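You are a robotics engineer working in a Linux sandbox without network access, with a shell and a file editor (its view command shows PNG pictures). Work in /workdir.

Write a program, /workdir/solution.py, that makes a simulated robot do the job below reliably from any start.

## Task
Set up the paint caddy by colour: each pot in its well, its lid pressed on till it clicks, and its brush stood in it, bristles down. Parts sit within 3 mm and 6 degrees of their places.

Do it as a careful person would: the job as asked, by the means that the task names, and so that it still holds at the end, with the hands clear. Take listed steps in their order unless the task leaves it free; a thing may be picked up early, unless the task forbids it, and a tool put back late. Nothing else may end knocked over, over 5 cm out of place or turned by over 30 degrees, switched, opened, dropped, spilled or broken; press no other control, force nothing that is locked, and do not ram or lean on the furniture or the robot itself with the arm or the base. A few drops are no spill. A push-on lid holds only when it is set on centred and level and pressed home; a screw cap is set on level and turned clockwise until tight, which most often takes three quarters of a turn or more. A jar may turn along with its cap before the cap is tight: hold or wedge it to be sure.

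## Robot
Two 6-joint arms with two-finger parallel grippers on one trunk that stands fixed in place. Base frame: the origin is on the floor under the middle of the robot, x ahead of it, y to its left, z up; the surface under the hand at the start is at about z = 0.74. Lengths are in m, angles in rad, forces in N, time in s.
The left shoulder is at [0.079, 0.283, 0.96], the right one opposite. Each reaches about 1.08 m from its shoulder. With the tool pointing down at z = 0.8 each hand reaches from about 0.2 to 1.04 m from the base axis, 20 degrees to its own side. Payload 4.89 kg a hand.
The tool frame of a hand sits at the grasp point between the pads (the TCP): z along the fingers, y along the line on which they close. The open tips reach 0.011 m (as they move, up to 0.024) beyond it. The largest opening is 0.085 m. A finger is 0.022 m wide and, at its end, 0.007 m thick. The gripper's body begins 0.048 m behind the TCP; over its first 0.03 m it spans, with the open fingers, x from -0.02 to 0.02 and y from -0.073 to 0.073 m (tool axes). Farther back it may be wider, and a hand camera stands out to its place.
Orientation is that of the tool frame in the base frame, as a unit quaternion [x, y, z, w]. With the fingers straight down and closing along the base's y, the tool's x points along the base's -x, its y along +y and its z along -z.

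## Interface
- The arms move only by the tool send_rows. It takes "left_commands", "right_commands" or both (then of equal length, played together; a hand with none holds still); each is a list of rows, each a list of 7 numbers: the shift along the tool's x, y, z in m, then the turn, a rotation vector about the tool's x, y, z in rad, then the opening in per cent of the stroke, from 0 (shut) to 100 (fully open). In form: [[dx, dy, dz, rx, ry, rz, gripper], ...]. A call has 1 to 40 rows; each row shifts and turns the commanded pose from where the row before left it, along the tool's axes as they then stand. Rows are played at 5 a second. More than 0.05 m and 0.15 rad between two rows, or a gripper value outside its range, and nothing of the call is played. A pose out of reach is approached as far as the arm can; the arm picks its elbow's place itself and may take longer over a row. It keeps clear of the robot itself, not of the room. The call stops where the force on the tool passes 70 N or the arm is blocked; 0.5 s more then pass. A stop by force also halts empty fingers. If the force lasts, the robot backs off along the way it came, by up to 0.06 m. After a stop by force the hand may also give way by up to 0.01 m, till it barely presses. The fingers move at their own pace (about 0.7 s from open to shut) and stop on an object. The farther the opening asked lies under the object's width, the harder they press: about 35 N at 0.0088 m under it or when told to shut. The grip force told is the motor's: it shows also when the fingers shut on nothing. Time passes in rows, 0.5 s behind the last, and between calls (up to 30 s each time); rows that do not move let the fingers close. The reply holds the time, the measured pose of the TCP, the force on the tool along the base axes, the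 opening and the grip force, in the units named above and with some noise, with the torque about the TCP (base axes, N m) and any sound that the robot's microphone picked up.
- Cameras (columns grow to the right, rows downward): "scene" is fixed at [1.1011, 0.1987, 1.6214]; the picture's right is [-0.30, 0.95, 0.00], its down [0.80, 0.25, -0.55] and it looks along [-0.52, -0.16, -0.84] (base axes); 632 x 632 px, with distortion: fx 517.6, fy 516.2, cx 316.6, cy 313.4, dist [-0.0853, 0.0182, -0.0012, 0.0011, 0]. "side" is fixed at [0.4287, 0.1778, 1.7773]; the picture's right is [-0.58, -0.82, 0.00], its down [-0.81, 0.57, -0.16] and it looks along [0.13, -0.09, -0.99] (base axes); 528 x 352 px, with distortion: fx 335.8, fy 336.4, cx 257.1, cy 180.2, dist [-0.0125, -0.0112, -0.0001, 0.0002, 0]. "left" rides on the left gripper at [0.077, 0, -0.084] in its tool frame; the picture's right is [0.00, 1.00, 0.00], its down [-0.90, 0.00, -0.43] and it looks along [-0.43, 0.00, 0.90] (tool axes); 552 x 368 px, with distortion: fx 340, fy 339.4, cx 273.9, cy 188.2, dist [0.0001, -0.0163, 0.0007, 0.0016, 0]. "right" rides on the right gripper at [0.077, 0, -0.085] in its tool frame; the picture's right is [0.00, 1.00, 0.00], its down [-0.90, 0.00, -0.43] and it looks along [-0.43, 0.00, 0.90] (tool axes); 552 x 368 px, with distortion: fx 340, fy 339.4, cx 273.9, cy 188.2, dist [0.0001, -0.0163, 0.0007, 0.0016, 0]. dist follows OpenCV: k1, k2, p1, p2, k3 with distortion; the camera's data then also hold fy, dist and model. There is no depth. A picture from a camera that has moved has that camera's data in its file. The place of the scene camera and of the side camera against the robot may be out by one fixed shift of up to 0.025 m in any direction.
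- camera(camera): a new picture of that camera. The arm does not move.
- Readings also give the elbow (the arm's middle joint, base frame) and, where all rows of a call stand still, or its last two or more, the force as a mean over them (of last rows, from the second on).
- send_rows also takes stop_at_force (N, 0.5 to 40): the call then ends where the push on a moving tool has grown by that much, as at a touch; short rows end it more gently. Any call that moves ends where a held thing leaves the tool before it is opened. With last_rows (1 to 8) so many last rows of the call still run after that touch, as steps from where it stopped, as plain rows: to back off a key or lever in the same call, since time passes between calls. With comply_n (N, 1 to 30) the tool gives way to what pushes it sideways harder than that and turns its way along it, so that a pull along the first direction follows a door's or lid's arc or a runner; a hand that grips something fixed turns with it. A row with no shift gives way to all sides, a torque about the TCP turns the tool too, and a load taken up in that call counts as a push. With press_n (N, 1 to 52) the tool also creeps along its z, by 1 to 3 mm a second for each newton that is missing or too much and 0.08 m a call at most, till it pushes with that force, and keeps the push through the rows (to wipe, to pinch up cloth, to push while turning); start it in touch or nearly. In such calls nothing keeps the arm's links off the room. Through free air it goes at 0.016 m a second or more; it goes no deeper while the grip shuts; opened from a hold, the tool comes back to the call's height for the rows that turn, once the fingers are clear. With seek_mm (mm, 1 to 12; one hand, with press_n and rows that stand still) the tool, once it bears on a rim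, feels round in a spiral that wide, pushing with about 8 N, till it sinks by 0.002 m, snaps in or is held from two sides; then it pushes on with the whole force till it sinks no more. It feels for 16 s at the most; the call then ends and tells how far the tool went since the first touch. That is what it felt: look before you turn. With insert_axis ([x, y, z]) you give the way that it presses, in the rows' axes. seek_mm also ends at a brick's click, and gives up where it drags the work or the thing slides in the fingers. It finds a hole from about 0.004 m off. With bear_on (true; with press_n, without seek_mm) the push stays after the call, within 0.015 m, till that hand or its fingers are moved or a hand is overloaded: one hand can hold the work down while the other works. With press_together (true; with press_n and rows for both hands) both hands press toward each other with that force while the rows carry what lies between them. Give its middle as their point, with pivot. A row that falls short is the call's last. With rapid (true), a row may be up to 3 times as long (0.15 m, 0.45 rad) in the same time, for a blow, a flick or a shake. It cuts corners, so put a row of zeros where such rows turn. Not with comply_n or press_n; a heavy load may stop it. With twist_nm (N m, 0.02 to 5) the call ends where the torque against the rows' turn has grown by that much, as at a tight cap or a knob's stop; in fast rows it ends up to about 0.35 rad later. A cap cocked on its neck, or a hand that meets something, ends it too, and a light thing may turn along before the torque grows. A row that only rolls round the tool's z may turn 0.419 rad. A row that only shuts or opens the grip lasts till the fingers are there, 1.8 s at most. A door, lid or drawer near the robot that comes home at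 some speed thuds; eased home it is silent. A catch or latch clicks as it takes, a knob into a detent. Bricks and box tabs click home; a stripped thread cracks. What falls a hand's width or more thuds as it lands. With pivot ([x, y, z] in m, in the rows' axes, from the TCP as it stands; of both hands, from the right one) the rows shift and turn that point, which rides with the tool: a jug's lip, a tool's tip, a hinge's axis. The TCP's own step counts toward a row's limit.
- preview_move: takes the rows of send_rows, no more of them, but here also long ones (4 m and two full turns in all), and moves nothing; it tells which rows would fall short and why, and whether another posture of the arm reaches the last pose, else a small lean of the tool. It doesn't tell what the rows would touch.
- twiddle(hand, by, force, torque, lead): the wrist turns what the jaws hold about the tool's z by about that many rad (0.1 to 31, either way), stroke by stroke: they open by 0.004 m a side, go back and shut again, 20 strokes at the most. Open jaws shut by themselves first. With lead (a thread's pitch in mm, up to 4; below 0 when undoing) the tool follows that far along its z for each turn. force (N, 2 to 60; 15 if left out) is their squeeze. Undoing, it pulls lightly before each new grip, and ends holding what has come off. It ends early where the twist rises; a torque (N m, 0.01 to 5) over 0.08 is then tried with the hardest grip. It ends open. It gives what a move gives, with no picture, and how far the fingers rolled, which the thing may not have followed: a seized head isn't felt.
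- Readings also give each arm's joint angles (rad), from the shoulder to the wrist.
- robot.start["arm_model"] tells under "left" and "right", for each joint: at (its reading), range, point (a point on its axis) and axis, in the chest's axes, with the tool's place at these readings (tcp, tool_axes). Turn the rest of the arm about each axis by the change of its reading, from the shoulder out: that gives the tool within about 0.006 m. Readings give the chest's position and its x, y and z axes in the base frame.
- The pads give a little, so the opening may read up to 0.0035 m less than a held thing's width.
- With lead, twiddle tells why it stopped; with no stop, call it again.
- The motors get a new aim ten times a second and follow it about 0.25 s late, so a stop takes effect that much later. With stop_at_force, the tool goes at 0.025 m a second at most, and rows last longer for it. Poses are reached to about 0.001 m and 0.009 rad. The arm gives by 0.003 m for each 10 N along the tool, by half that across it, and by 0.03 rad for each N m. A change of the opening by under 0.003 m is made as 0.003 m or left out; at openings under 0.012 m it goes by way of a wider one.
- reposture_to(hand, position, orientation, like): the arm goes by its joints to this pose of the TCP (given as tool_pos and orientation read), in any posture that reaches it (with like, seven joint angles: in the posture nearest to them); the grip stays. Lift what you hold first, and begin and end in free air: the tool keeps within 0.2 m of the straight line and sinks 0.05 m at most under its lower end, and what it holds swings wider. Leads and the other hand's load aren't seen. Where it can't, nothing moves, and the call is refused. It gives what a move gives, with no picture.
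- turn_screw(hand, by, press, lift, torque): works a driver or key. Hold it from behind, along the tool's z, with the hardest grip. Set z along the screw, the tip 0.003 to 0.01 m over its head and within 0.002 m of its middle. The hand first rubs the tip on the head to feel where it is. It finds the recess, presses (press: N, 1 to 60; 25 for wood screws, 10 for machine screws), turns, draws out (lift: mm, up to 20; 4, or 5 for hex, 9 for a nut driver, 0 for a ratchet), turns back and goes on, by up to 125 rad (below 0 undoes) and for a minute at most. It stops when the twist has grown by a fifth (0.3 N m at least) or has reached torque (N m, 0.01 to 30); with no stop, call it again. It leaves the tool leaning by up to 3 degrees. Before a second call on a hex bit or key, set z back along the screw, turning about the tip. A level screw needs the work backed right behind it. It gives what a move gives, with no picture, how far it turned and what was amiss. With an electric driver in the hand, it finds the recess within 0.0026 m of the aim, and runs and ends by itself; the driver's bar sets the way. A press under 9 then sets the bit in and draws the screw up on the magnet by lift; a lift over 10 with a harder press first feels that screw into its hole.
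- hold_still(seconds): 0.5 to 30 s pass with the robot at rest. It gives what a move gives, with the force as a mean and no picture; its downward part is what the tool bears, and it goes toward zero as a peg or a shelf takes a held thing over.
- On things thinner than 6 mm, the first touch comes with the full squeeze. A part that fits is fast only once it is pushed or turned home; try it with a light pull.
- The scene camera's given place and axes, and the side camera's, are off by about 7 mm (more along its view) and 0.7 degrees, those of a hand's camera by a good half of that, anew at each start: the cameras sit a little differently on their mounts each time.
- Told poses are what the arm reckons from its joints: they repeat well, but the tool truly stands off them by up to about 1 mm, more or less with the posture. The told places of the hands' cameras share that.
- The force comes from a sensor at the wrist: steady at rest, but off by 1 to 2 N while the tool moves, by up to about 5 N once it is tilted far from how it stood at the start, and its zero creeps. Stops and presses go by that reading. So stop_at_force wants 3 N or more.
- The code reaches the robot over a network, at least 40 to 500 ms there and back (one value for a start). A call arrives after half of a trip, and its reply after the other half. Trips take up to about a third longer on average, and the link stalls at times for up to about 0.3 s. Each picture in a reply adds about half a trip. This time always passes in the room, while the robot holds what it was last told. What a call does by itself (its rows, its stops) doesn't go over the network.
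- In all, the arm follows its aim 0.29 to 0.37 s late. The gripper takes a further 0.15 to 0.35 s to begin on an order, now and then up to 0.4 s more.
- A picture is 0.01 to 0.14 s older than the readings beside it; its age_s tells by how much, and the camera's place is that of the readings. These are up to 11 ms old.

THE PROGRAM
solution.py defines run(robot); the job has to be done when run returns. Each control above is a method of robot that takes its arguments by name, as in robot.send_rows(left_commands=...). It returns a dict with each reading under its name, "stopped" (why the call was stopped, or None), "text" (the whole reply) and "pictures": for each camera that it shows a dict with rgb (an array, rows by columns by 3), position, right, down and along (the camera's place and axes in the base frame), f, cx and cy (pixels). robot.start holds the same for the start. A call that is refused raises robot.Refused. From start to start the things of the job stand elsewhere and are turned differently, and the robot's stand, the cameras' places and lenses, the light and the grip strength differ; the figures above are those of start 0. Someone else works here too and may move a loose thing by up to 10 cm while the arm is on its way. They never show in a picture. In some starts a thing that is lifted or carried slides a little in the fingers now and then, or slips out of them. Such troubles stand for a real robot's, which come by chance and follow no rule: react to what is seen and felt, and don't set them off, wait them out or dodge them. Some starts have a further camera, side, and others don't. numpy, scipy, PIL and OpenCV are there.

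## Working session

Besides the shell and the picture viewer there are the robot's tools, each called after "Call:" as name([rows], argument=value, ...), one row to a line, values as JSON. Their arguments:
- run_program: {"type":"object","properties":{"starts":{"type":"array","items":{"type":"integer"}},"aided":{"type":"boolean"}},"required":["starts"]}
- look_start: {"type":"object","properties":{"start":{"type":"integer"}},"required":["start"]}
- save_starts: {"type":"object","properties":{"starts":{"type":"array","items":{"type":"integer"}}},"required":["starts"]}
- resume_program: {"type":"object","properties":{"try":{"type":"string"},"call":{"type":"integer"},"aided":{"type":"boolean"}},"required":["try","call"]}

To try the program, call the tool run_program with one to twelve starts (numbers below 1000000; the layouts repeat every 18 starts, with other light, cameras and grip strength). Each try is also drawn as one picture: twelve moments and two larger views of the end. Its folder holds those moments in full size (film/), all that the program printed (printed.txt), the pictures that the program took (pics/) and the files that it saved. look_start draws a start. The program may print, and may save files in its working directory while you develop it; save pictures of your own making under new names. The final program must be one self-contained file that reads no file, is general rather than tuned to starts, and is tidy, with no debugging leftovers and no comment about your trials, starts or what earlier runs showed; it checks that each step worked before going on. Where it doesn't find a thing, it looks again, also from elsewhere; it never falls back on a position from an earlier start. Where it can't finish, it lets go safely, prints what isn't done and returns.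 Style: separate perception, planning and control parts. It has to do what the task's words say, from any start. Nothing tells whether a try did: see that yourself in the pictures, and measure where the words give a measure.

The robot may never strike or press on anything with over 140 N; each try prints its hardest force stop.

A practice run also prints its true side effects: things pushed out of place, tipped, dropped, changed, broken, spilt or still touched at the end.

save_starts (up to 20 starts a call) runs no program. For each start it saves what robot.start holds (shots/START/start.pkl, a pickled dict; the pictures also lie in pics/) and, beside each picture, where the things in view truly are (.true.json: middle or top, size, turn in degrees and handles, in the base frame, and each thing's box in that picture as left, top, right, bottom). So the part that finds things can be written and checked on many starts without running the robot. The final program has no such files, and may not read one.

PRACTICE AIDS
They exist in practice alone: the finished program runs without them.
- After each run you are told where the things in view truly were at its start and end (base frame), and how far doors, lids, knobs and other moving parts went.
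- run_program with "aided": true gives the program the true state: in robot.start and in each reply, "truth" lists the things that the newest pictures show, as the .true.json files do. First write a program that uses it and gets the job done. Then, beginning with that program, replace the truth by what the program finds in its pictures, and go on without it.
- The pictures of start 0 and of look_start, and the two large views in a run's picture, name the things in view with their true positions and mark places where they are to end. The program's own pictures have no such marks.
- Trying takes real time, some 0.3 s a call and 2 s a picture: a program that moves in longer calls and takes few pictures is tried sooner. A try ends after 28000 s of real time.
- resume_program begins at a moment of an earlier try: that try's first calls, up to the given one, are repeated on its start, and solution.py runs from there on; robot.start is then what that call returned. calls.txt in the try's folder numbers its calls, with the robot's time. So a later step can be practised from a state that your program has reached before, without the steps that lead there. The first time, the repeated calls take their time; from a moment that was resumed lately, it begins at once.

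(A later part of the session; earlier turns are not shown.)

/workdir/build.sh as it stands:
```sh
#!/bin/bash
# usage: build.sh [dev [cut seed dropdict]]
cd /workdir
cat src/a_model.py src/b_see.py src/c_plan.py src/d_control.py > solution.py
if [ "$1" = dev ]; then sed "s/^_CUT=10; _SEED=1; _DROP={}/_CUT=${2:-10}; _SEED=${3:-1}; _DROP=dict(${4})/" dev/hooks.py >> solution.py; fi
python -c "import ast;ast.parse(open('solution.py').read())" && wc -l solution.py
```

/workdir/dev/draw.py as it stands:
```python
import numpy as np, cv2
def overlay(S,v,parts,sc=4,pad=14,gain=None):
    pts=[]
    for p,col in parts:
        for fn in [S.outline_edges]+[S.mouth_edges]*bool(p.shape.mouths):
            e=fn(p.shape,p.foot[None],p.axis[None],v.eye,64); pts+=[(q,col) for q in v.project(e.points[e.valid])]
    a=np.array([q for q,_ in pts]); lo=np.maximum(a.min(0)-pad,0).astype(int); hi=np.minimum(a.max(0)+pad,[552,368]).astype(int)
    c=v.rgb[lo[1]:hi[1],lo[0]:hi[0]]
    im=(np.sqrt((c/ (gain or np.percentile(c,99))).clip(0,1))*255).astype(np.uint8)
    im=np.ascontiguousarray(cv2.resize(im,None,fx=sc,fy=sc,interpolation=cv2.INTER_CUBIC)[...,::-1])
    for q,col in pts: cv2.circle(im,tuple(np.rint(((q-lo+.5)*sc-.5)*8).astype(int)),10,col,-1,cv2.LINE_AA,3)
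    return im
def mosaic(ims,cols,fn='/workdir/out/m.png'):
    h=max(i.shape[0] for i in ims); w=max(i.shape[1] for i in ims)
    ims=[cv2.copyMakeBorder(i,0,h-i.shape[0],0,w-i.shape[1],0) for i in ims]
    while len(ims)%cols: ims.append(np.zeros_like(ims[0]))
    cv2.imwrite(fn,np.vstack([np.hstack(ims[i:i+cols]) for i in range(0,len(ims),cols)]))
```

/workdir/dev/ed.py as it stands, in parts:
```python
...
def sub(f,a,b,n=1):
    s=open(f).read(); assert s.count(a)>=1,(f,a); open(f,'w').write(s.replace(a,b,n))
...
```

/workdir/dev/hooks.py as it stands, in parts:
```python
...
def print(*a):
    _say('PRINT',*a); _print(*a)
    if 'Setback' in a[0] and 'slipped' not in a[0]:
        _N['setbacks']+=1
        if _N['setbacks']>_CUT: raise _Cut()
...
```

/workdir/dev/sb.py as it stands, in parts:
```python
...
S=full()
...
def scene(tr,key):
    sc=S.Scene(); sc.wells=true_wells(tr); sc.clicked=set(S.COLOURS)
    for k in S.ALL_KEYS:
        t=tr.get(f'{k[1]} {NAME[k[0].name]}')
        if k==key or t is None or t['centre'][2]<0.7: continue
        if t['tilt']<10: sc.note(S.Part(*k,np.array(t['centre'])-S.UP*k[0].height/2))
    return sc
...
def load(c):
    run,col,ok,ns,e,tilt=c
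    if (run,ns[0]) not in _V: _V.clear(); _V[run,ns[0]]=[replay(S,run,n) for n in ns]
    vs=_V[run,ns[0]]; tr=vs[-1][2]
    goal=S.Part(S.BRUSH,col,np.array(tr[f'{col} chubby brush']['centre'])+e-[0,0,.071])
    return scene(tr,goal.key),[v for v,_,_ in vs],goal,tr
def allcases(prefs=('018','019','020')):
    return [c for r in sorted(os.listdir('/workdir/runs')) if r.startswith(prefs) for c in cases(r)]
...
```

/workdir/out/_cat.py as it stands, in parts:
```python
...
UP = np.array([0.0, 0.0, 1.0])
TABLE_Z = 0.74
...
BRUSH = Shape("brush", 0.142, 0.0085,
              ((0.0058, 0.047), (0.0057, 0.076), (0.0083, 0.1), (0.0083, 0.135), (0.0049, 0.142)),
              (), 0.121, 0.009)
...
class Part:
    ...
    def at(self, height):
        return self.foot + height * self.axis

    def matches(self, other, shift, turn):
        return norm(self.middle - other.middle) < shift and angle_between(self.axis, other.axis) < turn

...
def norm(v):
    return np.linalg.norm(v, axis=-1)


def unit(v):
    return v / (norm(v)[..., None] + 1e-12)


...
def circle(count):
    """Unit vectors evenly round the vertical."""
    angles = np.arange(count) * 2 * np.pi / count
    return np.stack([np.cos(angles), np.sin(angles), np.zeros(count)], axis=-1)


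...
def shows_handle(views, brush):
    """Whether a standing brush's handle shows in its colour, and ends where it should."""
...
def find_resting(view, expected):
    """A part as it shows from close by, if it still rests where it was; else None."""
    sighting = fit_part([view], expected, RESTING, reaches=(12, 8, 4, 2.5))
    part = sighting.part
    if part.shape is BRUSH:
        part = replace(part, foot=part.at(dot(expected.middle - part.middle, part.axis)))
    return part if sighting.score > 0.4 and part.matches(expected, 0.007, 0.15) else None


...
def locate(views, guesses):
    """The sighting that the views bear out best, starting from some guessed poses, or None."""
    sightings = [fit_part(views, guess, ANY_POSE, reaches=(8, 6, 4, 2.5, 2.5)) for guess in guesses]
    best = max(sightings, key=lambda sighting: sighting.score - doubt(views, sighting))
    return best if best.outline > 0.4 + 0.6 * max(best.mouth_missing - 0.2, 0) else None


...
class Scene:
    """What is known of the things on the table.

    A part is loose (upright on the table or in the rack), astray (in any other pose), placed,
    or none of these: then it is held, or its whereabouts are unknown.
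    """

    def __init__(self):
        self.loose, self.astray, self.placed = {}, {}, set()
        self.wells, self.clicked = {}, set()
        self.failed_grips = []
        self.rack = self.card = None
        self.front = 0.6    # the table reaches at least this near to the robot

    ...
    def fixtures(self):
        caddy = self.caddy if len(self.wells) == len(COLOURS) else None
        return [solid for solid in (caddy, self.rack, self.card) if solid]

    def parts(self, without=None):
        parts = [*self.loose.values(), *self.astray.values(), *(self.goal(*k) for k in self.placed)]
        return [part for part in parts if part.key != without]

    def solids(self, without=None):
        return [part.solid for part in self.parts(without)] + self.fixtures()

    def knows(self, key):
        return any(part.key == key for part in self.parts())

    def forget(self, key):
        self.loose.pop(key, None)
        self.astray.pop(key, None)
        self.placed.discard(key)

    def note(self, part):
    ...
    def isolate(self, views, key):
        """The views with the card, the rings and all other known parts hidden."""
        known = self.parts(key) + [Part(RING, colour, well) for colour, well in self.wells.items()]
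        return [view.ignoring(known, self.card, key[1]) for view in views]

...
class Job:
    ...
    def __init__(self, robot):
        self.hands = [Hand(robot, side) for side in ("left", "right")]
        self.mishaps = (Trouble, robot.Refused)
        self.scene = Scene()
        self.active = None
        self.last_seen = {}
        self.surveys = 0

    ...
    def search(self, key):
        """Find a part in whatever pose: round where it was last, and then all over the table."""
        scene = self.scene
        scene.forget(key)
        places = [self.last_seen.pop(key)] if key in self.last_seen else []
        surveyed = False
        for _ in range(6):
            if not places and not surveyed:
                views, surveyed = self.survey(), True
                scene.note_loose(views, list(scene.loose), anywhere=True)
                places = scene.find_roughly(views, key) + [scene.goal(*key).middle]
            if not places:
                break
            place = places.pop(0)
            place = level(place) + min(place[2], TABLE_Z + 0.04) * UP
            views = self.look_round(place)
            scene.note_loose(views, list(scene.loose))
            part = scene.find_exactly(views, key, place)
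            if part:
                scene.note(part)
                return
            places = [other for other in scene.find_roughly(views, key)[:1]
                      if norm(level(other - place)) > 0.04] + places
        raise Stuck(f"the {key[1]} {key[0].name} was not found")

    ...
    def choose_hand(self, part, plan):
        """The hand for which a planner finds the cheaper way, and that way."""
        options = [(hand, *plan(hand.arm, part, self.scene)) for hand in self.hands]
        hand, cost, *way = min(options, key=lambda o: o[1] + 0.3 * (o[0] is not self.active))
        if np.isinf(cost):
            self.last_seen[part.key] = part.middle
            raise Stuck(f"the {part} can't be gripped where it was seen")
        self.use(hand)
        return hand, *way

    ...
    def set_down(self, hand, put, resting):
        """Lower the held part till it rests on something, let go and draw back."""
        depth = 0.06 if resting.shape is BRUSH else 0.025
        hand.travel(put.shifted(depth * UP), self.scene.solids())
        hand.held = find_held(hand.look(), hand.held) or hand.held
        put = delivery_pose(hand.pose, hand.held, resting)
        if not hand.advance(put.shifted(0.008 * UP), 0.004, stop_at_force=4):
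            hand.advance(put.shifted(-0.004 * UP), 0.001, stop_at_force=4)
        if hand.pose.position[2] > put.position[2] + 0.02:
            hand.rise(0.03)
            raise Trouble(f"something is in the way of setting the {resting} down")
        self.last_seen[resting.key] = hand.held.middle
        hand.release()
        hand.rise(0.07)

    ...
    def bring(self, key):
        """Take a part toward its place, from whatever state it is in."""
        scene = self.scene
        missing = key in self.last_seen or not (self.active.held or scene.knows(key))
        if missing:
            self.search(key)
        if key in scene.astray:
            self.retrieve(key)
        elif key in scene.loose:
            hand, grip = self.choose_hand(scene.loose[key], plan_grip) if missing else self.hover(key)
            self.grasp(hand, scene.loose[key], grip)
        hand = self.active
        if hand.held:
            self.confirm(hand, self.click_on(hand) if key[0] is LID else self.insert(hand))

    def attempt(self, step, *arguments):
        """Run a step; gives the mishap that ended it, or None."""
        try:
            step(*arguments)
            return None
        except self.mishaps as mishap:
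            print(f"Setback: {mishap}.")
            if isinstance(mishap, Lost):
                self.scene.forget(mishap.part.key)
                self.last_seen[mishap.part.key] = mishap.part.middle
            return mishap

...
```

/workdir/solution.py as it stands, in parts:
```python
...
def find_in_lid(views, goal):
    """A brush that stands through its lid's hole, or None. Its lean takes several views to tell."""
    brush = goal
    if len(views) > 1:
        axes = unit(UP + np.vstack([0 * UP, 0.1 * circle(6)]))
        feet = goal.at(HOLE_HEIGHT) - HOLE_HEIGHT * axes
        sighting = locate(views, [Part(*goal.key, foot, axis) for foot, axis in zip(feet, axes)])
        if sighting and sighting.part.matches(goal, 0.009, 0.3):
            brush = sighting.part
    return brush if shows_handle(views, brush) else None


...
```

View /workdir/out/m.png

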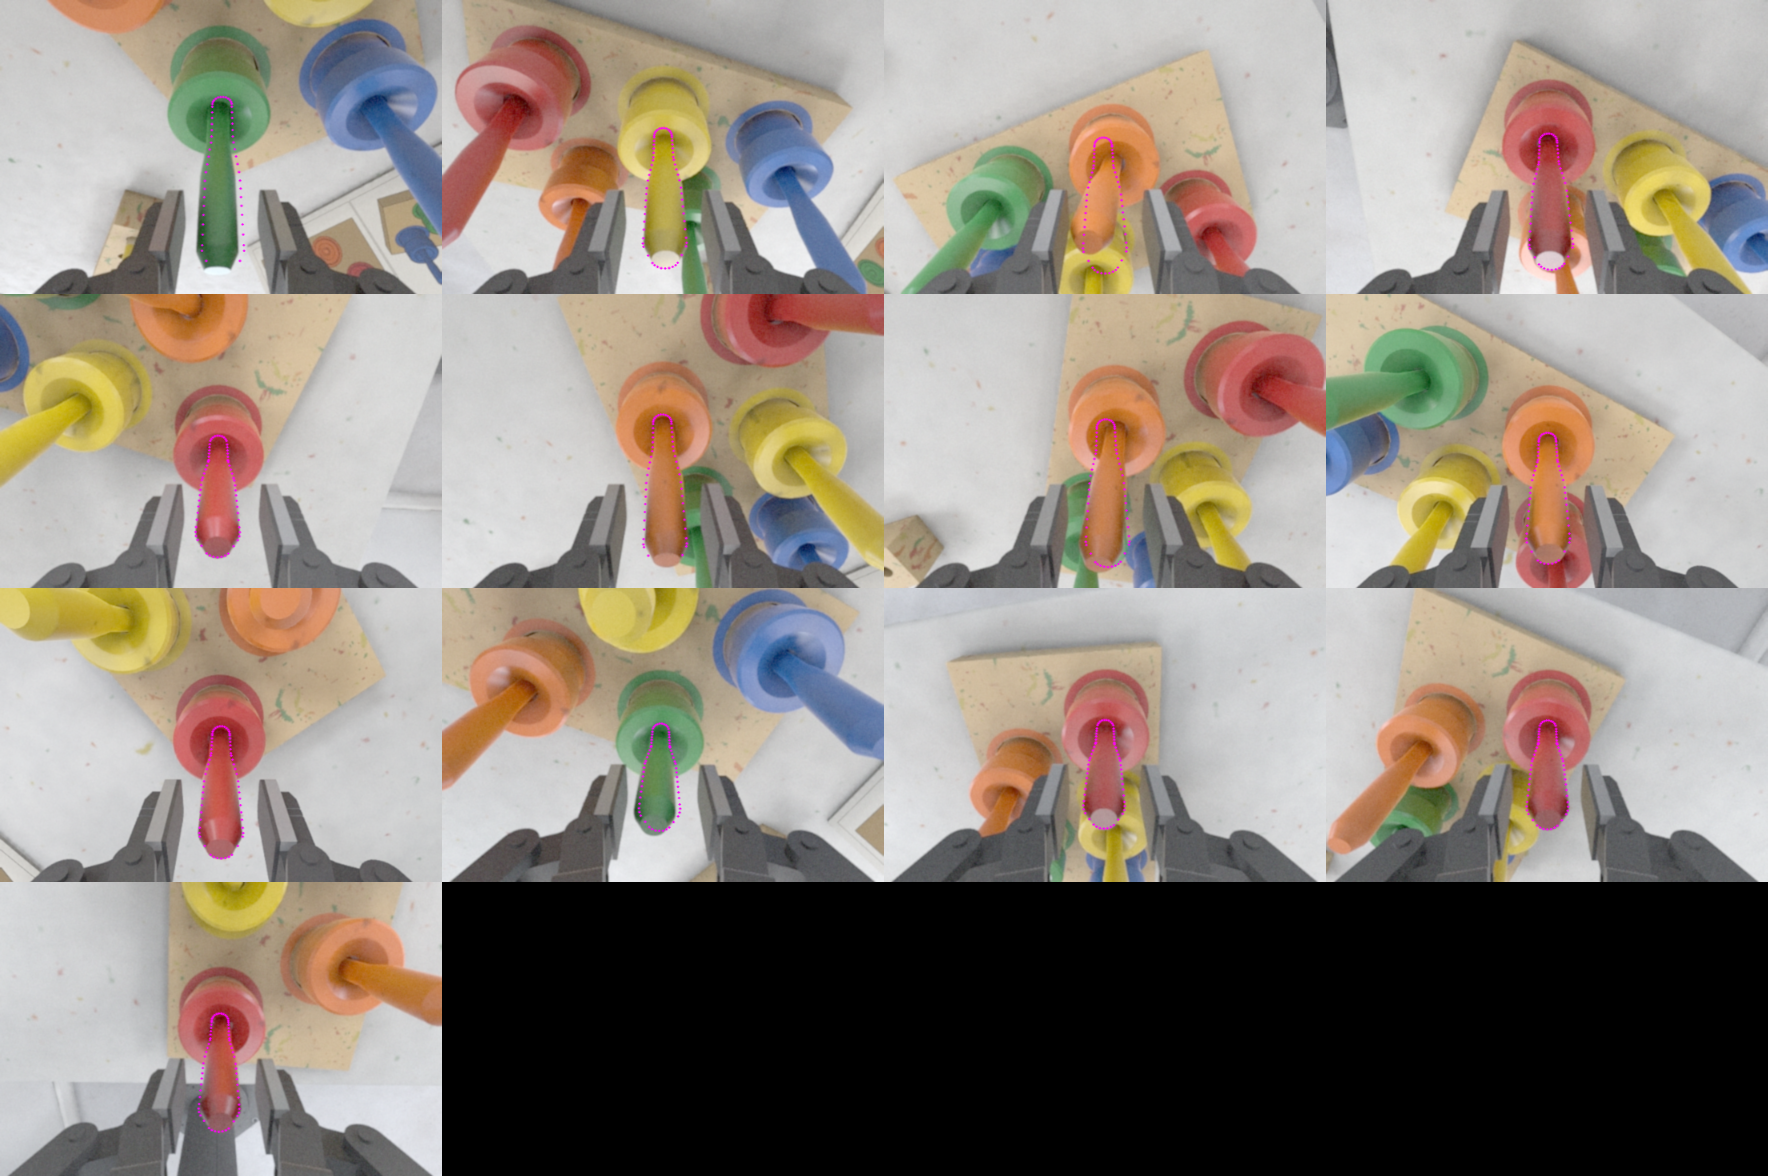

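```bash
cd /workdir/dev; cat ed.py; cat > e1.py <<'EOF'
from ed import *
sub(B,'''    return part if sighting.score > 0.4 and part.matches(expected, 0.007, 0.15) else None
''','''    if sighting.score > 0.4 and part.matches(expected, 0.007, 0.15):
        return part
    return expected if part.shape is BRUSH and shows_handle([view], expected) else None
''')
sub(B,'''    A part is loose (upright on the table or in the rack), astray (in any other pose), placed,
    or none of these: then it is held, or its whereabouts are unknown.
''','''    A part is loose (upright on the table or in the rack), astray (in any other pose), placed,
    missing (to be sought again), or none of these: then it is held, or has not been seen yet.
''')
sub(B,"        self.loose, self.astray, self.placed = {}, {}, set()\n","        self.loose, self.astray, self.missing, self.placed = {}, {}, {}, set()\n")
sub(B,'''        return [part.solid for part in self.parts(without)] + self.fixtures()
''','''        return [part.solid for part in (*self.parts(without), *self.missing.values())] + self.fixtures()
''')
sub(B,'''        self.loose.pop(key, None)
        self.astray.pop(key, None)
        self.placed.discard(key)
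''','''        for parts in (self.loose, self.astray, self.missing):
            parts.pop(key, None)
        self.placed.discard(key)

    def lose(self, part):
        """File a part as missing. Till it is found, the arms keep clear of where it may still be."""
        self.forget(part.key)
        fall = max(part.lowest - TABLE_Z - part.shape.seat, 0)
        self.missing[part.key] = replace(part, foot=part.foot - fall * UP)
''')
sub(D,"        self.last_seen = {}\n","")
sub(D,'''        scene.forget(key)
        places = [self.last_seen.pop(key)] if key in self.last_seen else []
''','''        places = [scene.missing[key].middle] if key in scene.missing else []
''')
sub(D,"            self.last_seen[part.key] = part.middle\n","            self.scene.lose(part)\n")
sub(D,"        self.last_seen[resting.key] = hand.held.middle\n","        self.scene.lose(hand.held)\n")
sub(D,"        missing = key in self.last_seen or not (self.active.held or scene.knows(key))\n","        missing = not (self.active.held or scene.knows(key))\n")
sub(D,'''                self.scene.forget(mishap.part.key)
                self.last_seen[mishap.part.key] = mishap.part.middle
''','''                self.scene.lose(mishap.part)
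''')
EOF
python3 e1.py; grep -n last_seen ../src/*.py; cat sb2.py | head -60; grep -n -B1 -A3 "placed? orange brush .* [45] " ../runs/021_start{68,70}/trace.txt | grep "placed? orange" | cut -c1-170
```

```text
A='/workdir/src/a_model.py';B='/workdir/src/b_see.py';C='/workdir/src/c_plan.py';D='/workdir/src/d_control.py';H='/workdir/dev/hooks.py'
def sub(f,a,b,n=1):
    s=open(f).read(); assert s.count(a)>=1,(f,a); open(f,'w').write(s.replace(a,b,n))
def between(f,a,b,new):
    s=open(f).read(); i=s.index(a); j=s.index(b,i); open(f,'w').write(s[:i]+new+s[j:])
from sb import *
def m2(views,goal):
    hole=goal.at(.057)
    axes=S.unit(S.UP+np.vstack([0*S.UP,.1*S.circle(6)]))
    return S.locate(views,[S.replace(goal,foot=hole-.057*a,axis=a) for a in axes])
R=[]
for c in allcases(tuple(sys.argv[1:])):
    if len(c[3])==1: continue
    sc,views,goal,tr=load(c); iso=sc.isolate(views,goal.key)
    s=m2(iso,goal)
    if s is None: print(c[:4],'NONE'); continue
    top=(s.part.at(.135)-goal.at(.135))*1e3; mid=(s.part.middle-goal.middle)*1e3
    R.append((c[5],np.degrees(s.part.tilt),S.norm(top[:2]),S.norm(mid[:2]),abs(mid[2]),s.outline))
    if c[5]>1 or R[-1][1]>1.8 or R[-1][2]>4 or R[-1][4]>3: print(c[:4],'true %d fit %.1f top %.1f mid %.1f dz %.1f o %.2f'%R[-1],top.round(1))
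R=np.array(R); r=R[R[:,0]<=1]; print(len(r)); print(np.percentile(r[:,1:],(0,10,50,90,97,100),axis=0).round(2))
../runs/021_start68/trace.txt:740:   placed? orange brush True 1 err [0.1, 0.0, -1.0] true_tilt 4 top [0.0, 0.0, 0.0]
../runs/021_start68/trace.txt:807:   placed? orange brush True 5 err [-0.8, 1.0, -1.0] true_tilt 4 top [5.0, 0.7, 1.1]
../runs/021_start68/trace.txt:878:   placed? orange brush True 4 err [-1.7, 0.6, -1.0] true_tilt 7 top [8.8, 2.2, 0.3]
../runs/021_start68/trace.txt:906:   placed? orange brush True 4 err [-2.7, 0.6, 0.0] true_tilt 12 top [0.0, 0.0, 0.0]
../runs/021_start68/trace.txt:1015:   placed? orange brush False 5 err [-3.4, 3.0, 0.0] true_tilt 12 top None
../runs/021_start68/trace.txt:1033:   placed? orange brush True 4 err [-3.4, 3.0, 0.0] true_tilt 12 top [14.2, -12.2, -0.6]
../runs/021_start68/trace.txt:1061:   placed? orange brush True 4 err [-3.4, 3.0, 0.0] true_tilt 12 top [0.0, 0.0, 0.0]
../runs/021_start68/trace.txt:1084:   placed? orange brush False 5 err [-3.4, 3.0, 0.0] true_tilt 12 top None
../runs/021_start68/trace.txt:1102:   placed? orange brush True 4 err [-3.4, 3.0, 0.0] true_tilt 12 top [13.3, -9.0, -2.3]
../runs/021_start68/trace.txt:1130:   placed? orange brush True 4 err [-3.4, 3.0, 0.0] true_tilt 12 top [0.0, 0.0, 0.0]
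../runs/021_start68/trace.txt:1153:   placed? orange brush False 5 err [-3.4, 3.0, 0.0] true_tilt 12 top None
../runs/021_start70/trace.txt:743:   placed? orange brush True 4 err [-2.6, 0.0, -1.0] true_tilt 7 top [8.5, 3.0, 0.5]
../runs/021_start70/trace.txt:759:   placed? orange brush True 4 err [-2.6, 0.0, -1.0] true_tilt 7 top [9.3, 2.9, 0.7]
../runs/021_start70/trace.txt:822:   placed? orange brush False 4 err [-4.6, 2.0, 0.0] true_tilt 12 top None
../runs/021_start70/trace.txt:838:   placed? orange brush True 4 err [-4.6, 2.0, 0.0] true_tilt 12 top [0.0, 0.0, 0.0]
../runs/021_start70/trace.txt:862:   placed? orange brush False 5 err [-4.6, 2.0, 0.0] true_tilt 12 top None
../runs/021_start70/trace.txt:936:   placed? orange brush True 4 err [-4.5, 0.1, 0.0] true_tilt 13 top [0.0, 0.0, 0.0]
../runs/021_start70/trace.txt:959:   placed? orange brush False 5 err [-4.5, 0.1, 0.0] true_tilt 13 top None
../runs/021_start70/trace.txt:977:   placed? orange brush True 4 err [-4.5, 0.1, 0.0] true_tilt 13 top [0.0, 0.0, 0.0]
../runs/021_start70/trace.txt:1000:   placed? orange brush False 5 err [-4.5, 0.1, 0.0] true_tilt 13 top None
../runs/021_start70/trace.txt:1018:   placed? orange brush True 4 err [-4.5, 0.1, 0.0] true_tilt 13 top [0.0, 0.0, 0.0]
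../runs/021_start70/trace.txt:1041:   placed? orange brush False 5 err [-4.5, 0.1, 0.0] true_tilt 13 top None
```

```bash
cd /workdir/dev; sed -n 712,741p ../runs/021_start68/trace.txt | cut -c1-170; cat sb.py | head -40; cat > sb3.py <<'EOF'
from sb import *
from draw import *
def m2(views,goal,rings):
    hole=goal.at(.057)
    axes=S.unit(S.UP+np.vstack([0*S.UP]+[r*S.circle(n) for r,n in rings]))
    return S.locate(views,[S.replace(goal,foot=hole-.057*a,axis=a) for a in axes])
for c in allcases(('021',)):
    if len(c[3])==1 or c[5]<6: continue
    sc,views,goal,tr=load(c); iso=sc.isolate(views,goal.key)
    out=[]
    for rings in ([(.1,6)],[(.1,6),(.2,12)]):
        t=time.time(); s=m2(iso,goal,rings)
        out.append(s and 'tilt %.1f o %.2f mid %.1f %s t%.1f'%(np.degrees(s.part.tilt),s.outline,S.norm(s.part.middle-goal.middle)*1e3,S.shows_handle(iso,s.part),time.time()-t))
    print(c[:4],c[5],out)
EOF
python3 sb3.py
```

```text
  #526 t876 r n1 d27.9 g40  pos [0.9582, -0.3274, 0.9419] F [1.3, -0.8, 1.4] w 0.0344 0.0 
  #527 t879 r n2 d56.8 g40 {'stop_at_force': 5} pos [0.9584, -0.3263, 0.886] F [0.9, -1.0, 1.4] w 0.0344 0.1 
  #528 t880 r n1 d6.9 g40 {'stop_at_force': 5} pos [0.9593, -0.3277, 0.8784] F [1.5, -0.9, 1.1] w 0.0344 0.1 
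  #529 cam right
  #530 t882 r n1 d0.0 g0  pos [0.9593, -0.3278, 0.8787] F [1.2, -0.7, 1.3] w 0.0167 37.8 
  #531 t884 r n3 d60.0 g0  pos [0.9584, -0.3278, 0.9385] F [1.4, -0.6, -0.2] w 0.0167 38.3 
   grasped o0.94 m0.00 x0.00 tilt 1.3 slant 34
insert right
aim right
  #532 t885 r n4 d105.0 g0  pos [0.9582, -0.327, 1.0436] F [1.2, -0.8, 0.4] w 0.0167 38.1 
  #533 t889 r n13 d377.4 g0  pos [0.7797, 0.0174, 1.0437] F [-0.3, -0.2, 1.0] w 0.0167 37.4 
  #534 t890 r n3 d65.8 g0  pos [0.78, 0.0165, 0.9784] F [-0.3, -0.1, 0.9] w 0.0167 37.6 
  #535 cam right
   held in tool [3.9, 0.5, 11.1] tilt 2.7 err [-0.5, 0.3, 1.0] true_tilt 2
   goal [0.7951, 0.078, 0.749] err [2.1, 1.0, 0.0] true_tilt 0
  #536 t893 r n3 d61.6 g0  pos [0.7928, 0.0767, 0.9771] F [-0.7, -0.3, 0.6] w 0.0167 37.7 
  #537 t894 r n1 d15.6 g0 {'stop_at_force': 5} pos [0.7927, 0.0766, 0.9613] F [-0.7, -0.3, 1.1] w 0.0167 37.9 
  #538 t895 r n1 d4.8 g0 {'stop_at_force': 5} pos [0.7937, 0.0766, 0.9566] F [-0.5, -0.4, 1.6] w 0.0167 38.1 
  #539 t896 r n1 d5.1 g0 {'stop_at_force': 5} pos [0.7926, 0.0769, 0.9524] F [-0.3, -0.4, 1.2] w 0.0167 37.5 
   lined up: foot-goal [-0.2, 0.7, 70.9] tilt 0.2
  #540 t902 r n25 d60.9 g0 {'stop_at_force': 6} pos [0.7935, 0.077, 0.8911] F [-0.6, -0.4, 1.0] w 0.0167 38.3 
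  #541 t906 r n18 d20.6 g0 {'stop_at_force': 6} pos [0.7934, 0.0771, 0.8831] F [-0.5, -0.3, 2.4] w 0.0167 37.5 stopped in row 12 (right hand): FORCE
  #542 t907 r n1 d0.0 g40  pos [0.7934, 0.077, 0.883] F [-0.5, -0.4, 1.6] w 0.0344 0.2 
confirm right orange brush
  #543 t908 r n1 d40.0 g40  pos [0.7937, 0.0768, 0.9231] F [-0.4, -0.2, 0.8] w 0.0344 0.1 
  #544 t909 r n1 d9.5 g40  pos [0.794, 0.077, 0.9324] F [-0.4, -0.5, 0.5] w 0.0344 0.1 
  #545 t911 r n2 d80.2 g40  pos [0.7628, 0.1511, 0.9325] F [-0.7, -0.8, 1.1] w 0.0344 0.0 
  #546 cam right
   placed? orange brush True 1 err [0.1, 0.0, -1.0] true_tilt 4 top [0.0, 0.0, 0.0]
install red brush
"""standing-brush test set"""
from load import *; from draw import *
import re, ast, os
S=full()
def cases(run):
    cams=[]; out=[]
    for l in open(f'/workdir/runs/{run}/trace.txt'):
        m=re.match(r'  #(\d+) cam',l)
        if m: cams.append(int(m[1]))
        m=re.match(r'   placed\? (\w+) brush (\w+) (\d+) err (\[.*\]) true_tilt (\d+)',l)
        if m:
            e=np.array(ast.literal_eval(m[4]))/1e3
            if S.norm(e)<.008: out.append((run,m[1],m[2]=='True',cams[-int(m[3]):],e,int(m[5])))
    return out
def scene(tr,key):
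    sc=S.Scene(); sc.wells=true_wells(tr); sc.clicked=set(S.COLOURS)
    for k in S.ALL_KEYS:
        t=tr.get(f'{k[1]} {NAME[k[0].name]}')
        if k==key or t is None or t['centre'][2]<0.7: continue
        if t['tilt']<10: sc.note(S.Part(*k,np.array(t['centre'])-S.UP*k[0].height/2))
    return sc
_V={}
def load(c):
    run,col,ok,ns,e,tilt=c
    if (run,ns[0]) not in _V: _V.clear(); _V[run,ns[0]]=[replay(S,run,n) for n in ns]
    vs=_V[run,ns[0]]; tr=vs[-1][2]
    goal=S.Part(S.BRUSH,col,np.array(tr[f'{col} chubby brush']['centre'])+e-[0,0,.071])
    return scene(tr,goal.key),[v for v,_,_ in vs],goal,tr
def allcases(prefs=('018','019','020')):
    return [c for r in sorted(os.listdir('/workdir/runs')) if r.startswith(prefs) for c in cases(r)]
def measure(views,goal,spread):
    hole=goal.at(.057); lean=np.arange(-.2,.201,.0125)
    axes=S.unit(S.grid(lean,lean,[1])); feet=hole-.057*axes
    score=sum(S.likeness(v,S.BRUSH,goal.colour,feet,axes,.001) for v in views)/len(views)
    b=np.argmax(score-.3*S.norm(S.level(axes)))
    p=S.replace(goal,foot=feet[b],axis=axes[b])
    s=S.fit_part(views,p,spread,reaches=(4,2.5,2.5))
    return p,score[b],s
if __name__=='__main__':
    R=[]
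('021_start68', 'green', True, [437, 440, 443, 446]) 8 ['tilt 8.1 o 1.00 mid 3.0 True t0.3', 'tilt 8.1 o 1.00 mid 3.0 True t0.7']
('021_start68', 'green', True, [451, 454, 458, 461]) 8 ['tilt 7.4 o 1.00 mid 3.9 True t0.3', 'tilt 7.4 o 1.00 mid 3.9 True t0.7']
('021_start68', 'yellow', True, [581, 584, 587, 590, 593]) 7 ['tilt 9.3 o 1.00 mid 5.5 True t0.3', 'tilt 9.3 o 1.00 mid 5.5 True t0.9']
('021_start68', 'yellow', True, [596, 599, 602, 605]) 7 ['tilt 7.8 o 0.98 mid 3.0 True t0.3', 'tilt 7.8 o 0.98 mid 3.0 True t0.7']
('021_start68', 'orange', True, [632, 635, 639, 642]) 7 ['tilt 11.1 o 0.47 mid 4.4 True t0.3', 'tilt 16.5 o 0.52 mid 5.2 True t0.7']
('021_start68', 'orange', True, [653, 656, 659, 662]) 12 [None, 'tilt 11.1 o 0.83 mid 2.7 True t0.7']
('021_start68', 'orange', False, [726, 729, 732, 735, 738]) 12 [None, 'tilt 12.3 o 0.92 mid 3.6 True t0.9']
('021_start68', 'orange', True, [741, 744, 747, 750]) 12 ['tilt 8.2 o 0.41 mid 14.8 True t0.3', 'tilt 11.9 o 0.57 mid 4.4 True t0.7']
('021_start68', 'orange', True, [761, 764, 767, 770]) 12 ['tilt 8.0 o 0.46 mid 13.8 True t0.3', 'tilt 11.7 o 0.57 mid 4.7 True t0.7']
('021_start68', 'orange', False, [773, 776, 779, 782, 785]) 12 [None, 'tilt 12.3 o 0.90 mid 3.6 True t0.9']
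('021_start68', 'orange', True, [788, 791, 794, 797]) 12 ['tilt 14.2 o 0.44 mid 21.6 True t0.3', 'tilt 12.2 o 0.57 mid 4.4 True t0.7']
('021_start68', 'orange', True, [808, 811, 814, 817]) 12 ['tilt 7.6 o 0.44 mid 12.5 True t0.3', 'tilt 12.4 o 0.53 mid 4.3 True t0.7']
('021_start68', 'orange', False, [820, 823, 826, 829, 832]) 12 [None, 'tilt 12.2 o 0.93 mid 3.4 True t0.9']
('021_start70', 'orange', True, [543, 546, 549, 552]) 7 ['tilt 5.9 o 0.91 mid 3.2 True t0.3', 'tilt 5.9 o 0.91 mid 3.2 True t0.7']
('021_start70', 'orange', True, [555, 558, 561, 564]) 7 ['tilt 7.1 o 0.47 mid 2.6 True t0.3', 'tilt 7.1 o 0.47 mid 2.6 True t0.7']
('021_start70', 'orange', False, [606, 609, 611, 614]) 12 [None, None]
('021_start70', 'orange', True, [617, 620, 623, 626]) 12 [None, None]
('021_start70', 'orange', False, [629, 632, 635, 638, 641]) 12 [None, 'tilt 12.5 o 0.96 mid 5.5 True t0.9']
('021_start70', 'orange', True, [684, 687, 690, 693]) 13 [None, None]
('021_start70', 'orange', False, [696, 699, 702, 705, 708]) 13 [None, 'tilt 12.5 o 0.94 mid 4.0 True t0.9']
('021_start70', 'orange', True, [711, 714, 717, 720]) 13 [None, 'tilt 13.1 o 0.43 mid 2.9 True t0.7']
('021_start70', 'orange', False, [723, 726, 729, 732, 735]) 13 [None, 'tilt 12.6 o 0.88 mid 3.9 True t0.9']
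('021_start70', 'orange', True, [738, 741, 744, 747]) 13 [None, None]
('021_start70', 'orange', False, [750, 753, 756, 759, 762]) 13 [None, 'tilt 12.3 o 0.93 mid 3.8 True t0.9']
('021_start71', 'green', True, [416, 419, 422, 425]) 9 ['tilt 8.3 o 0.97 mid 6.0 True t0.3', 'tilt 8.3 o 0.97 mid 6.0 True t0.7']
('021_start71', 'green', True, [428, 431, 435, 438]) 9 [None, 'tilt 10.0 o 0.97 mid 2.8 True t0.7']
('021_start71', 'green', False, [519, 522, 525, 528, 531]) 10 [None, 'tilt 9.6 o 1.00 mid 3.2 True t0.9']
('021_start71', 'green', True, [534, 537, 540, 543]) 10 ['tilt 10.9 o 0.51 mid 19.2 True t0.3', 'tilt 9.8 o 0.97 mid 2.5 True t0.7']
```

```bash
cd /workdir/dev; cat > e2.py <<'EOF'
from ed import *
sub(B,"np.vstack([0 * UP, 0.1 * circle(6)])","np.vstack([0 * UP, 0.1 * circle(6), 0.2 * circle(12)])")
EOF
python3 e2.py; python3 sb2.py 018 019 | tail -12; sed -i 's/np.vstack(\[0\*S.UP,.1\*S.circle(6)\])/np.vstack([0*S.UP,.1*S.circle(6),.2*S.circle(12)])/' sb2.py; python3 sb2.py 018 019 | tail -12; cd ..; ./build.sh dev 14 1 "tilt=.5"; python3 -c "import ast;ast.parse(open('solution.py').read())"
```

```text
('019_start52', 'blue', True, [536, 539, 542, 545, 548]) true 0 fit 0.1 top 4.3 mid 4.4 dz 1.2 o 1.00 [-2.3 -3.7  1.2]
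('019_start53', 'yellow', True, [496, 499, 502, 505, 508]) true 0 fit 1.8 top 0.7 mid 2.7 dz 1.3 o 0.97 [-0.2 -0.7  1.3]
('019_start55', 'green', True, [517, 520, 523, 526, 529]) true 0 fit 1.9 top 2.5 mid 4.6 dz 0.0 o 0.80 [ 1.1 -2.3 -0. ]
('019_start57', 'blue', True, [498, 501, 504, 507, 510]) true 0 fit 2.7 top 1.7 mid 3.2 dz 1.0 o 0.83 [-1.5  0.7  0.9]
('019_start59', 'yellow', True, [502, 505, 508, 511, 514]) NONE
127
[[0.07 0.09 0.11 0.02 0.6 ]
 [0.2  0.56 0.84 0.22 0.92]
 [0.59 1.59 1.99 1.01 0.99]
 [1.66 2.91 3.33 1.8  1.  ]
 [2.27 3.31 3.95 2.4  1.  ]
 [2.69 4.34 4.58 2.84 1.  ]]
('019_start52', 'blue', True, [536, 539, 542, 545, 548]) true 0 fit 0.1 top 4.3 mid 4.4 dz 1.2 o 1.00 [-2.3 -3.7  1.2]
('019_start53', 'yellow', True, [496, 499, 502, 505, 508]) true 0 fit 1.8 top 0.7 mid 2.7 dz 1.3 o 0.97 [-0.2 -0.7  1.3]
('019_start55', 'green', True, [517, 520, 523, 526, 529]) true 0 fit 1.9 top 2.5 mid 4.6 dz 0.0 o 0.80 [ 1.1 -2.3 -0. ]
('019_start57', 'blue', True, [498, 501, 504, 507, 510]) true 0 fit 2.7 top 1.7 mid 3.2 dz 1.0 o 0.83 [-1.5  0.7  0.9]
('019_start59', 'yellow', True, [502, 505, 508, 511, 514]) NONE
127
[[0.07 0.09 0.11 0.02 0.6 ]
 [0.2  0.56 0.84 0.22 0.92]
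 [0.59 1.59 1.99 1.01 0.99]
 [1.66 2.91 3.33 1.8  1.  ]
 [2.27 3.31 3.95 2.4  1.  ]
 [2.69 4.34 4.58 2.84 1.  ]]
2211 solution.py
```

Call:
run_program(starts=[68,70,71,72,73], aided=true)

```text
start 68: the program ran to its end; ended at 1414 s after 790 calls; force stops 0; side effects: none; picture: runs/022_start68/film.png
truly, at the start (base frame, m): paint caddy middle [0.846, 0.099, 0.753], turned -18.0 degrees; red paint pot middle [0.672, 0.284, 0.767], turned -177.0 degrees; red chubby brush middle [0.95, -0.278, 0.817], turned -76.0 degrees; yellow paint pot middle [0.901, 0.474, 0.767], turned -171.0 degrees; yellow chubby brush middle [0.919, -0.15, 0.817], turned -76.0 degrees; blue paint pot middle [0.704, -0.141, 0.767], turned -84.0 degrees; blue chubby brush middle [0.94, -0.235, 0.817], turned -76.0 degrees; orange paint pot middle [0.853, 0.268, 0.767], turned -93.0 degrees; orange chubby brush middle [0.96, -0.321, 0.817], turned -76.0 degrees; green paint pot middle [0.753, 0.361, 0.767], turned 173.0 degrees; green chubby brush middle [0.929, -0.193, 0.817], turned -76.0 degrees; red funnel lid middle [0.804, -0.244, 0.751], turned -122.0 degrees; yellow funnel lid middle [0.787, -0.097, 0.751], turned -97.0 degrees; blue funnel lid middle [0.988, 0.286, 0.751], turned -68.0 degrees; orange funnel lid middle [0.667, -0.24, 0.751], turned 101.0 degrees; green funnel lid middle [0.672, 0.444, 0.751], turned 48.0 degrees
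truly, at the end (base frame, m): paint caddy middle [0.846, 0.099, 0.753], turned -18.0 degrees; red paint pot middle [0.774, 0.162, 0.773], turned 175.0 degrees; red chubby brush middle [0.773, 0.162, 0.821], turned -115.0 degrees; yellow paint pot middle [0.857, 0.134, 0.773], turned 167.0 degrees; yellow chubby brush middle [0.856, 0.133, 0.821], turned 3.0 degrees; blue paint pot middle [0.94, 0.108, 0.773], turned -72.0 degrees; blue chubby brush middle [0.94, 0.107, 0.821], turned -85.0 degrees; orange paint pot middle [0.793, 0.076, 0.773], turned -109.0 degrees; orange chubby brush middle [0.793, 0.076, 0.821], turned -115.0 degrees; green paint pot middle [0.876, 0.049, 0.773], turned 151.0 degrees; green chubby brush middle [0.876, 0.048, 0.821], turned -129.0 degrees; red funnel lid middle [0.774, 0.162, 0.804], turned -78.0 degrees; yellow funnel lid middle [0.857, 0.134, 0.804], turned -81.0 degrees; blue funnel lid middle [0.94, 0.108, 0.804], turned -79.0 degrees; orange funnel lid middle [0.793, 0.076, 0.804], turned 123.0 degrees; green funnel lid middle [0.876, 0.049, 0.804], turned 18.0 degrees
Setback: the red brush does not stand right in its place.
Setback: the yellow brush does not stand right in its place.
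Setback: the blue brush does not stand right in its place.
Setback: the green brush does not stand right in its place.
Setback: the blue brush does not stand right in its place.
Setback: the green brush does not stand right in its place.
Setback: the red brush does not stand right in its place.
Setback: the blue brush does not stand right in its place.
Setback: the green brush does not stand right in its place.
Not done: blue brush, green brush.
calls 790 robot time 1414.3 cpu 112

start 70: the program ran to its end; ended at 1080 s after 678 calls; force stops 0; side effects: none; picture: runs/022_start70/film.png
truly, at the start (base frame, m): paint caddy middle [0.624, 0.123, 0.753], turned -87.0 degrees; red paint pot middle [0.559, 0.325, 0.767], turned 151.0 degrees; red chubby brush middle [0.77, -0.255, 0.817], turned -116.0 degrees; yellow paint pot middle [0.842, 0.41, 0.767], turned 68.0 degrees; yellow chubby brush middle [0.829, -0.137, 0.817], turned -116.0 degrees; blue paint pot middle [0.524, -0.105, 0.767], turned -108.0 degrees; blue chubby brush middle [0.79, -0.215, 0.817], turned -116.0 degrees; orange paint pot middle [0.751, 0.339, 0.767], turned -99.0 degrees; orange chubby brush middle [0.75, -0.294, 0.817], turned -116.0 degrees; green paint pot middle [0.685, 0.427, 0.767], turned -94.0 degrees; green chubby brush middle [0.809, -0.176, 0.817], turned -116.0 degrees; red funnel lid middle [0.649, -0.234, 0.751], turned 166.0 degrees; yellow funnel lid middle [0.627, -0.113, 0.751], turned 58.0 degrees; blue funnel lid middle [0.77, 0.182, 0.751], turned -5.0 degrees; orange funnel lid middle [0.549, -0.291, 0.751], turned 13.0 degrees; green funnel lid middle [0.65, 0.313, 0.751], turned -74.0 degrees
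truly, at the end (base frame, m): paint caddy middle [0.624, 0.123, 0.753], turned -87.0 degrees; red paint pot middle [0.656, 0.214, 0.773], turned 137.0 degrees; red chubby brush middle [0.656, 0.214, 0.821], turned -139.0 degrees; yellow paint pot middle [0.662, 0.125, 0.773], turned 45.0 degrees; yellow chubby brush middle [0.662, 0.125, 0.821], turned -146.0 degrees; blue paint pot middle [0.667, 0.037, 0.773], turned -99.0 degrees; blue chubby brush middle [0.666, 0.037, 0.821], turned -133.0 degrees; orange paint pot middle [0.583, 0.165, 0.773], turned -117.0 degrees; orange chubby brush middle [0.583, 0.166, 0.821], turned -62.0 degrees; green paint pot middle [0.588, 0.077, 0.773], turned -132.0 degrees; green chubby brush middle [0.587, 0.077, 0.821], turned -95.0 degrees; red funnel lid middle [0.656, 0.213, 0.805], turned -164.0 degrees; yellow funnel lid middle [0.662, 0.125, 0.804], turned 64.0 degrees; blue funnel lid middle [0.667, 0.037, 0.804], turned -20.0 degrees; orange funnel lid middle [0.583, 0.165, 0.804], turned 49.0 degrees; green funnel lid middle [0.588, 0.077, 0.804], turned -14.0 degrees
Setback: the orange pot has slipped out of the fingers.
Setback: the orange brush does not stand right in its place.
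Setback: the green brush does not stand right in its place.
The caddy is set up.
calls 678 robot time 1080.3 cpu 81

start 71: the program ran to its end; ended at 1224 s after 681 calls; force stops 0; side effects: none; picture: runs/022_start71/film.png
truly, at the start (base frame, m): paint caddy middle [0.672, -0.074, 0.753], turned -4.0 degrees; red paint pot middle [0.62, 0.1, 0.767], turned 122.0 degrees; red chubby brush middle [0.862, -0.379, 0.817], turned -104.0 degrees; yellow paint pot middle [0.89, 0.242, 0.767], turned -164.0 degrees; yellow chubby brush middle [0.895, -0.251, 0.817], turned -104.0 degrees; blue paint pot middle [0.6, -0.274, 0.767], turned -86.0 degrees; blue chubby brush middle [0.873, -0.337, 0.817], turned -104.0 degrees; orange paint pot middle [0.718, 0.094, 0.767], turned -72.0 degrees; orange chubby brush middle [0.851, -0.422, 0.817], turned -104.0 degrees; green paint pot middle [0.672, 0.252, 0.767], turned -176.0 degrees; green chubby brush middle [0.884, -0.294, 0.817], turned -104.0 degrees; red funnel lid middle [0.72, -0.379, 0.751], turned -111.0 degrees; yellow funnel lid middle [0.721, -0.25, 0.751], turned -2.0 degrees; blue funnel lid middle [0.831, 0.095, 0.751], turned -32.0 degrees; orange funnel lid middle [0.598, -0.395, 0.751], turned -57.0 degrees; green funnel lid middle [0.591, 0.253, 0.751], turned -83.0 degrees
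truly, at the end (base frame, m): paint caddy middle [0.673, -0.074, 0.753], turned -4.0 degrees; red paint pot middle [0.588, -0.031, 0.773], turned 108.0 degrees; red chubby brush middle [0.588, -0.032, 0.821], turned -161.0 degrees; yellow paint pot middle [0.677, -0.038, 0.773], turned 166.0 degrees; yellow chubby brush middle [0.676, -0.037, 0.821], turned -82.0 degrees; blue paint pot middle [0.764, -0.044, 0.773], turned -63.0 degrees; blue chubby brush middle [0.764, -0.043, 0.821], turned -164.0 degrees; orange paint pot middle [0.627, -0.109, 0.773], turned -84.0 degrees; orange chubby brush middle [0.626, -0.108, 0.821], turned -166.0 degrees; green paint pot middle [0.715, -0.115, 0.773], turned 154.0 degrees; green chubby brush middle [0.714, -0.115, 0.821], turned -173.0 degrees; red funnel lid middle [0.588, -0.031, 0.804], turned -102.0 degrees; yellow funnel lid middle [0.677, -0.038, 0.804], turned -2.0 degrees; blue funnel lid middle [0.764, -0.044, 0.804], turned 0.0 degrees; orange funnel lid middle [0.627, -0.109, 0.804], turned -19.0 degrees; green funnel lid middle [0.715, -0.115, 0.804], turned -90.0 degrees
Setback: the blue lid has slipped out of the fingers.
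Setback: the orange brush has slipped out of the fingers.
Setback: the orange brush has slipped out of the fingers.
Setback: the red brush does not stand right in its place.
Setback: the orange brush does not stand right in its place.
The caddy is set up.
calls 681 robot time 1223.4 cpu 79

start 72: the program ran to its end; ended at 847 s after 567 calls; force stops 0; side effects: none; picture: runs/022_start72/film.png
truly, at the start (base frame, m): paint caddy middle [0.61, 0.0, 0.753], turned -90.0 degrees; red paint pot middle [0.549, 0.217, 0.767], turned -107.0 degrees; red chubby brush middle [0.745, -0.291, 0.817], turned -95.0 degrees; yellow paint pot middle [0.748, 0.211, 0.767], turned -67.0 degrees; yellow chubby brush middle [0.755, -0.159, 0.817], turned -95.0 degrees; blue paint pot middle [0.489, -0.19, 0.767], turned -159.0 degrees; blue chubby brush middle [0.748, -0.247, 0.817], turned -95.0 degrees; orange paint pot middle [0.671, 0.26, 0.767], turned -9.0 degrees; orange chubby brush middle [0.741, -0.334, 0.817], turned -95.0 degrees; green paint pot middle [0.579, 0.368, 0.767], turned 83.0 degrees; green chubby brush middle [0.752, -0.203, 0.817], turned -95.0 degrees; red funnel lid middle [0.574, -0.325, 0.751], turned -125.0 degrees; yellow funnel lid middle [0.59, -0.213, 0.751], turned 164.0 degrees; blue funnel lid middle [0.743, 0.116, 0.751], turned -13.0 degrees; orange funnel lid middle [0.472, -0.332, 0.751], turned 6.0 degrees; green funnel lid middle [0.466, 0.29, 0.751], turned -84.0 degrees
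truly, at the end (base frame, m): paint caddy middle [0.61, 0.0, 0.753], turned -90.0 degrees; red paint pot middle [0.648, 0.087, 0.773], turned -115.0 degrees; red chubby brush middle [0.647, 0.088, 0.821], turned -147.0 degrees; yellow paint pot middle [0.649, 0.0, 0.773], turned -80.0 degrees; yellow chubby brush middle [0.65, 0.0, 0.821], turned 137.0 degrees; blue paint pot middle [0.648, -0.088, 0.773], turned -158.0 degrees; blue chubby brush middle [0.648, -0.089, 0.821], turned -162.0 degrees; orange paint pot middle [0.572, 0.044, 0.773], turned -32.0 degrees; orange chubby brush middle [0.572, 0.044, 0.821], turned -57.0 degrees; green paint pot middle [0.573, -0.044, 0.773], turned 47.0 degrees; green chubby brush middle [0.572, -0.045, 0.821], turned -79.0 degrees; red funnel lid middle [0.648, 0.087, 0.804], turned -87.0 degrees; yellow funnel lid middle [0.649, 0.0, 0.804], turned -172.0 degrees; blue funnel lid middle [0.648, -0.088, 0.804], turned -36.0 degrees; orange funnel lid middle [0.572, 0.044, 0.804], turned 43.0 degrees; green funnel lid middle [0.573, -0.044, 0.804], turned -113.0 degrees
Setback: the yellow brush does not stand right in its place.
The caddy is set up.
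calls 567 robot time 847.4 cpu 59

start 73: the program ran to its end; ended at 1051 s after 661 calls; force stops 0; side effects: none; picture: runs/022_start73/film.png
truly, at the start (base frame, m): paint caddy middle [0.651, 0.043, 0.753], turned -80.0 degrees; red paint pot middle [0.516, 0.308, 0.767], turned 176.0 degrees; red chubby brush middle [0.781, -0.319, 0.817], turned -77.0 degrees; yellow paint pot middle [0.71, 0.476, 0.767], turned 8.0 degrees; yellow chubby brush middle [0.751, -0.19, 0.817], turned -77.0 degrees; blue paint pot middle [0.504, 0.051, 0.767], turned 80.0 degrees; blue chubby brush middle [0.771, -0.276, 0.817], turned -77.0 degrees; orange paint pot middle [0.624, 0.25, 0.767], turned 6.0 degrees; orange chubby brush middle [0.791, -0.362, 0.817], turned -77.0 degrees; green paint pot middle [0.61, 0.334, 0.767], turned -88.0 degrees; green chubby brush middle [0.761, -0.233, 0.817], turned -77.0 degrees; red funnel lid middle [0.66, -0.186, 0.751], turned 38.0 degrees; yellow funnel lid middle [0.478, -0.094, 0.751], turned 166.0 degrees; blue funnel lid middle [0.758, 0.319, 0.751], turned -74.0 degrees; orange funnel lid middle [0.543, -0.215, 0.751], turned 86.0 degrees; green funnel lid middle [0.543, 0.465, 0.751], turned 118.0 degrees
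truly, at the end (base frame, m): paint caddy middle [0.652, 0.043, 0.753], turned -80.0 degrees; red paint pot middle [0.673, 0.136, 0.773], turned 166.0 degrees; red chubby brush middle [0.673, 0.136, 0.821], turned 35.0 degrees; yellow paint pot middle [0.689, 0.05, 0.773], turned -28.0 degrees; yellow chubby brush middle [0.69, 0.051, 0.821], turned 42.0 degrees; blue paint pot middle [0.704, -0.038, 0.773], turned 80.0 degrees; blue chubby brush middle [0.704, -0.037, 0.821], turned 59.0 degrees; orange paint pot middle [0.607, 0.08, 0.773], turned -9.0 degrees; orange chubby brush middle [0.606, 0.081, 0.821], turned -40.0 degrees; green paint pot middle [0.623, -0.007, 0.773], turned -74.0 degrees; green chubby brush middle [0.623, -0.007, 0.821], turned -62.0 degrees; red funnel lid middle [0.673, 0.136, 0.804], turned 65.0 degrees; yellow funnel lid middle [0.689, 0.05, 0.805], turned -178.0 degrees; blue funnel lid middle [0.704, -0.038, 0.804], turned -97.0 degrees; orange funnel lid middle [0.607, 0.08, 0.804], turned 116.0 degrees; green funnel lid middle [0.623, -0.007, 0.804], turned 74.0 degrees
Setback: the red brush does not stand right in its place.
Setback: the yellow brush does not stand right in its place.
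Setback: the blue brush does not stand right in its place.
The caddy is set up.
calls 661 robot time 1050.8 cpu 80
```

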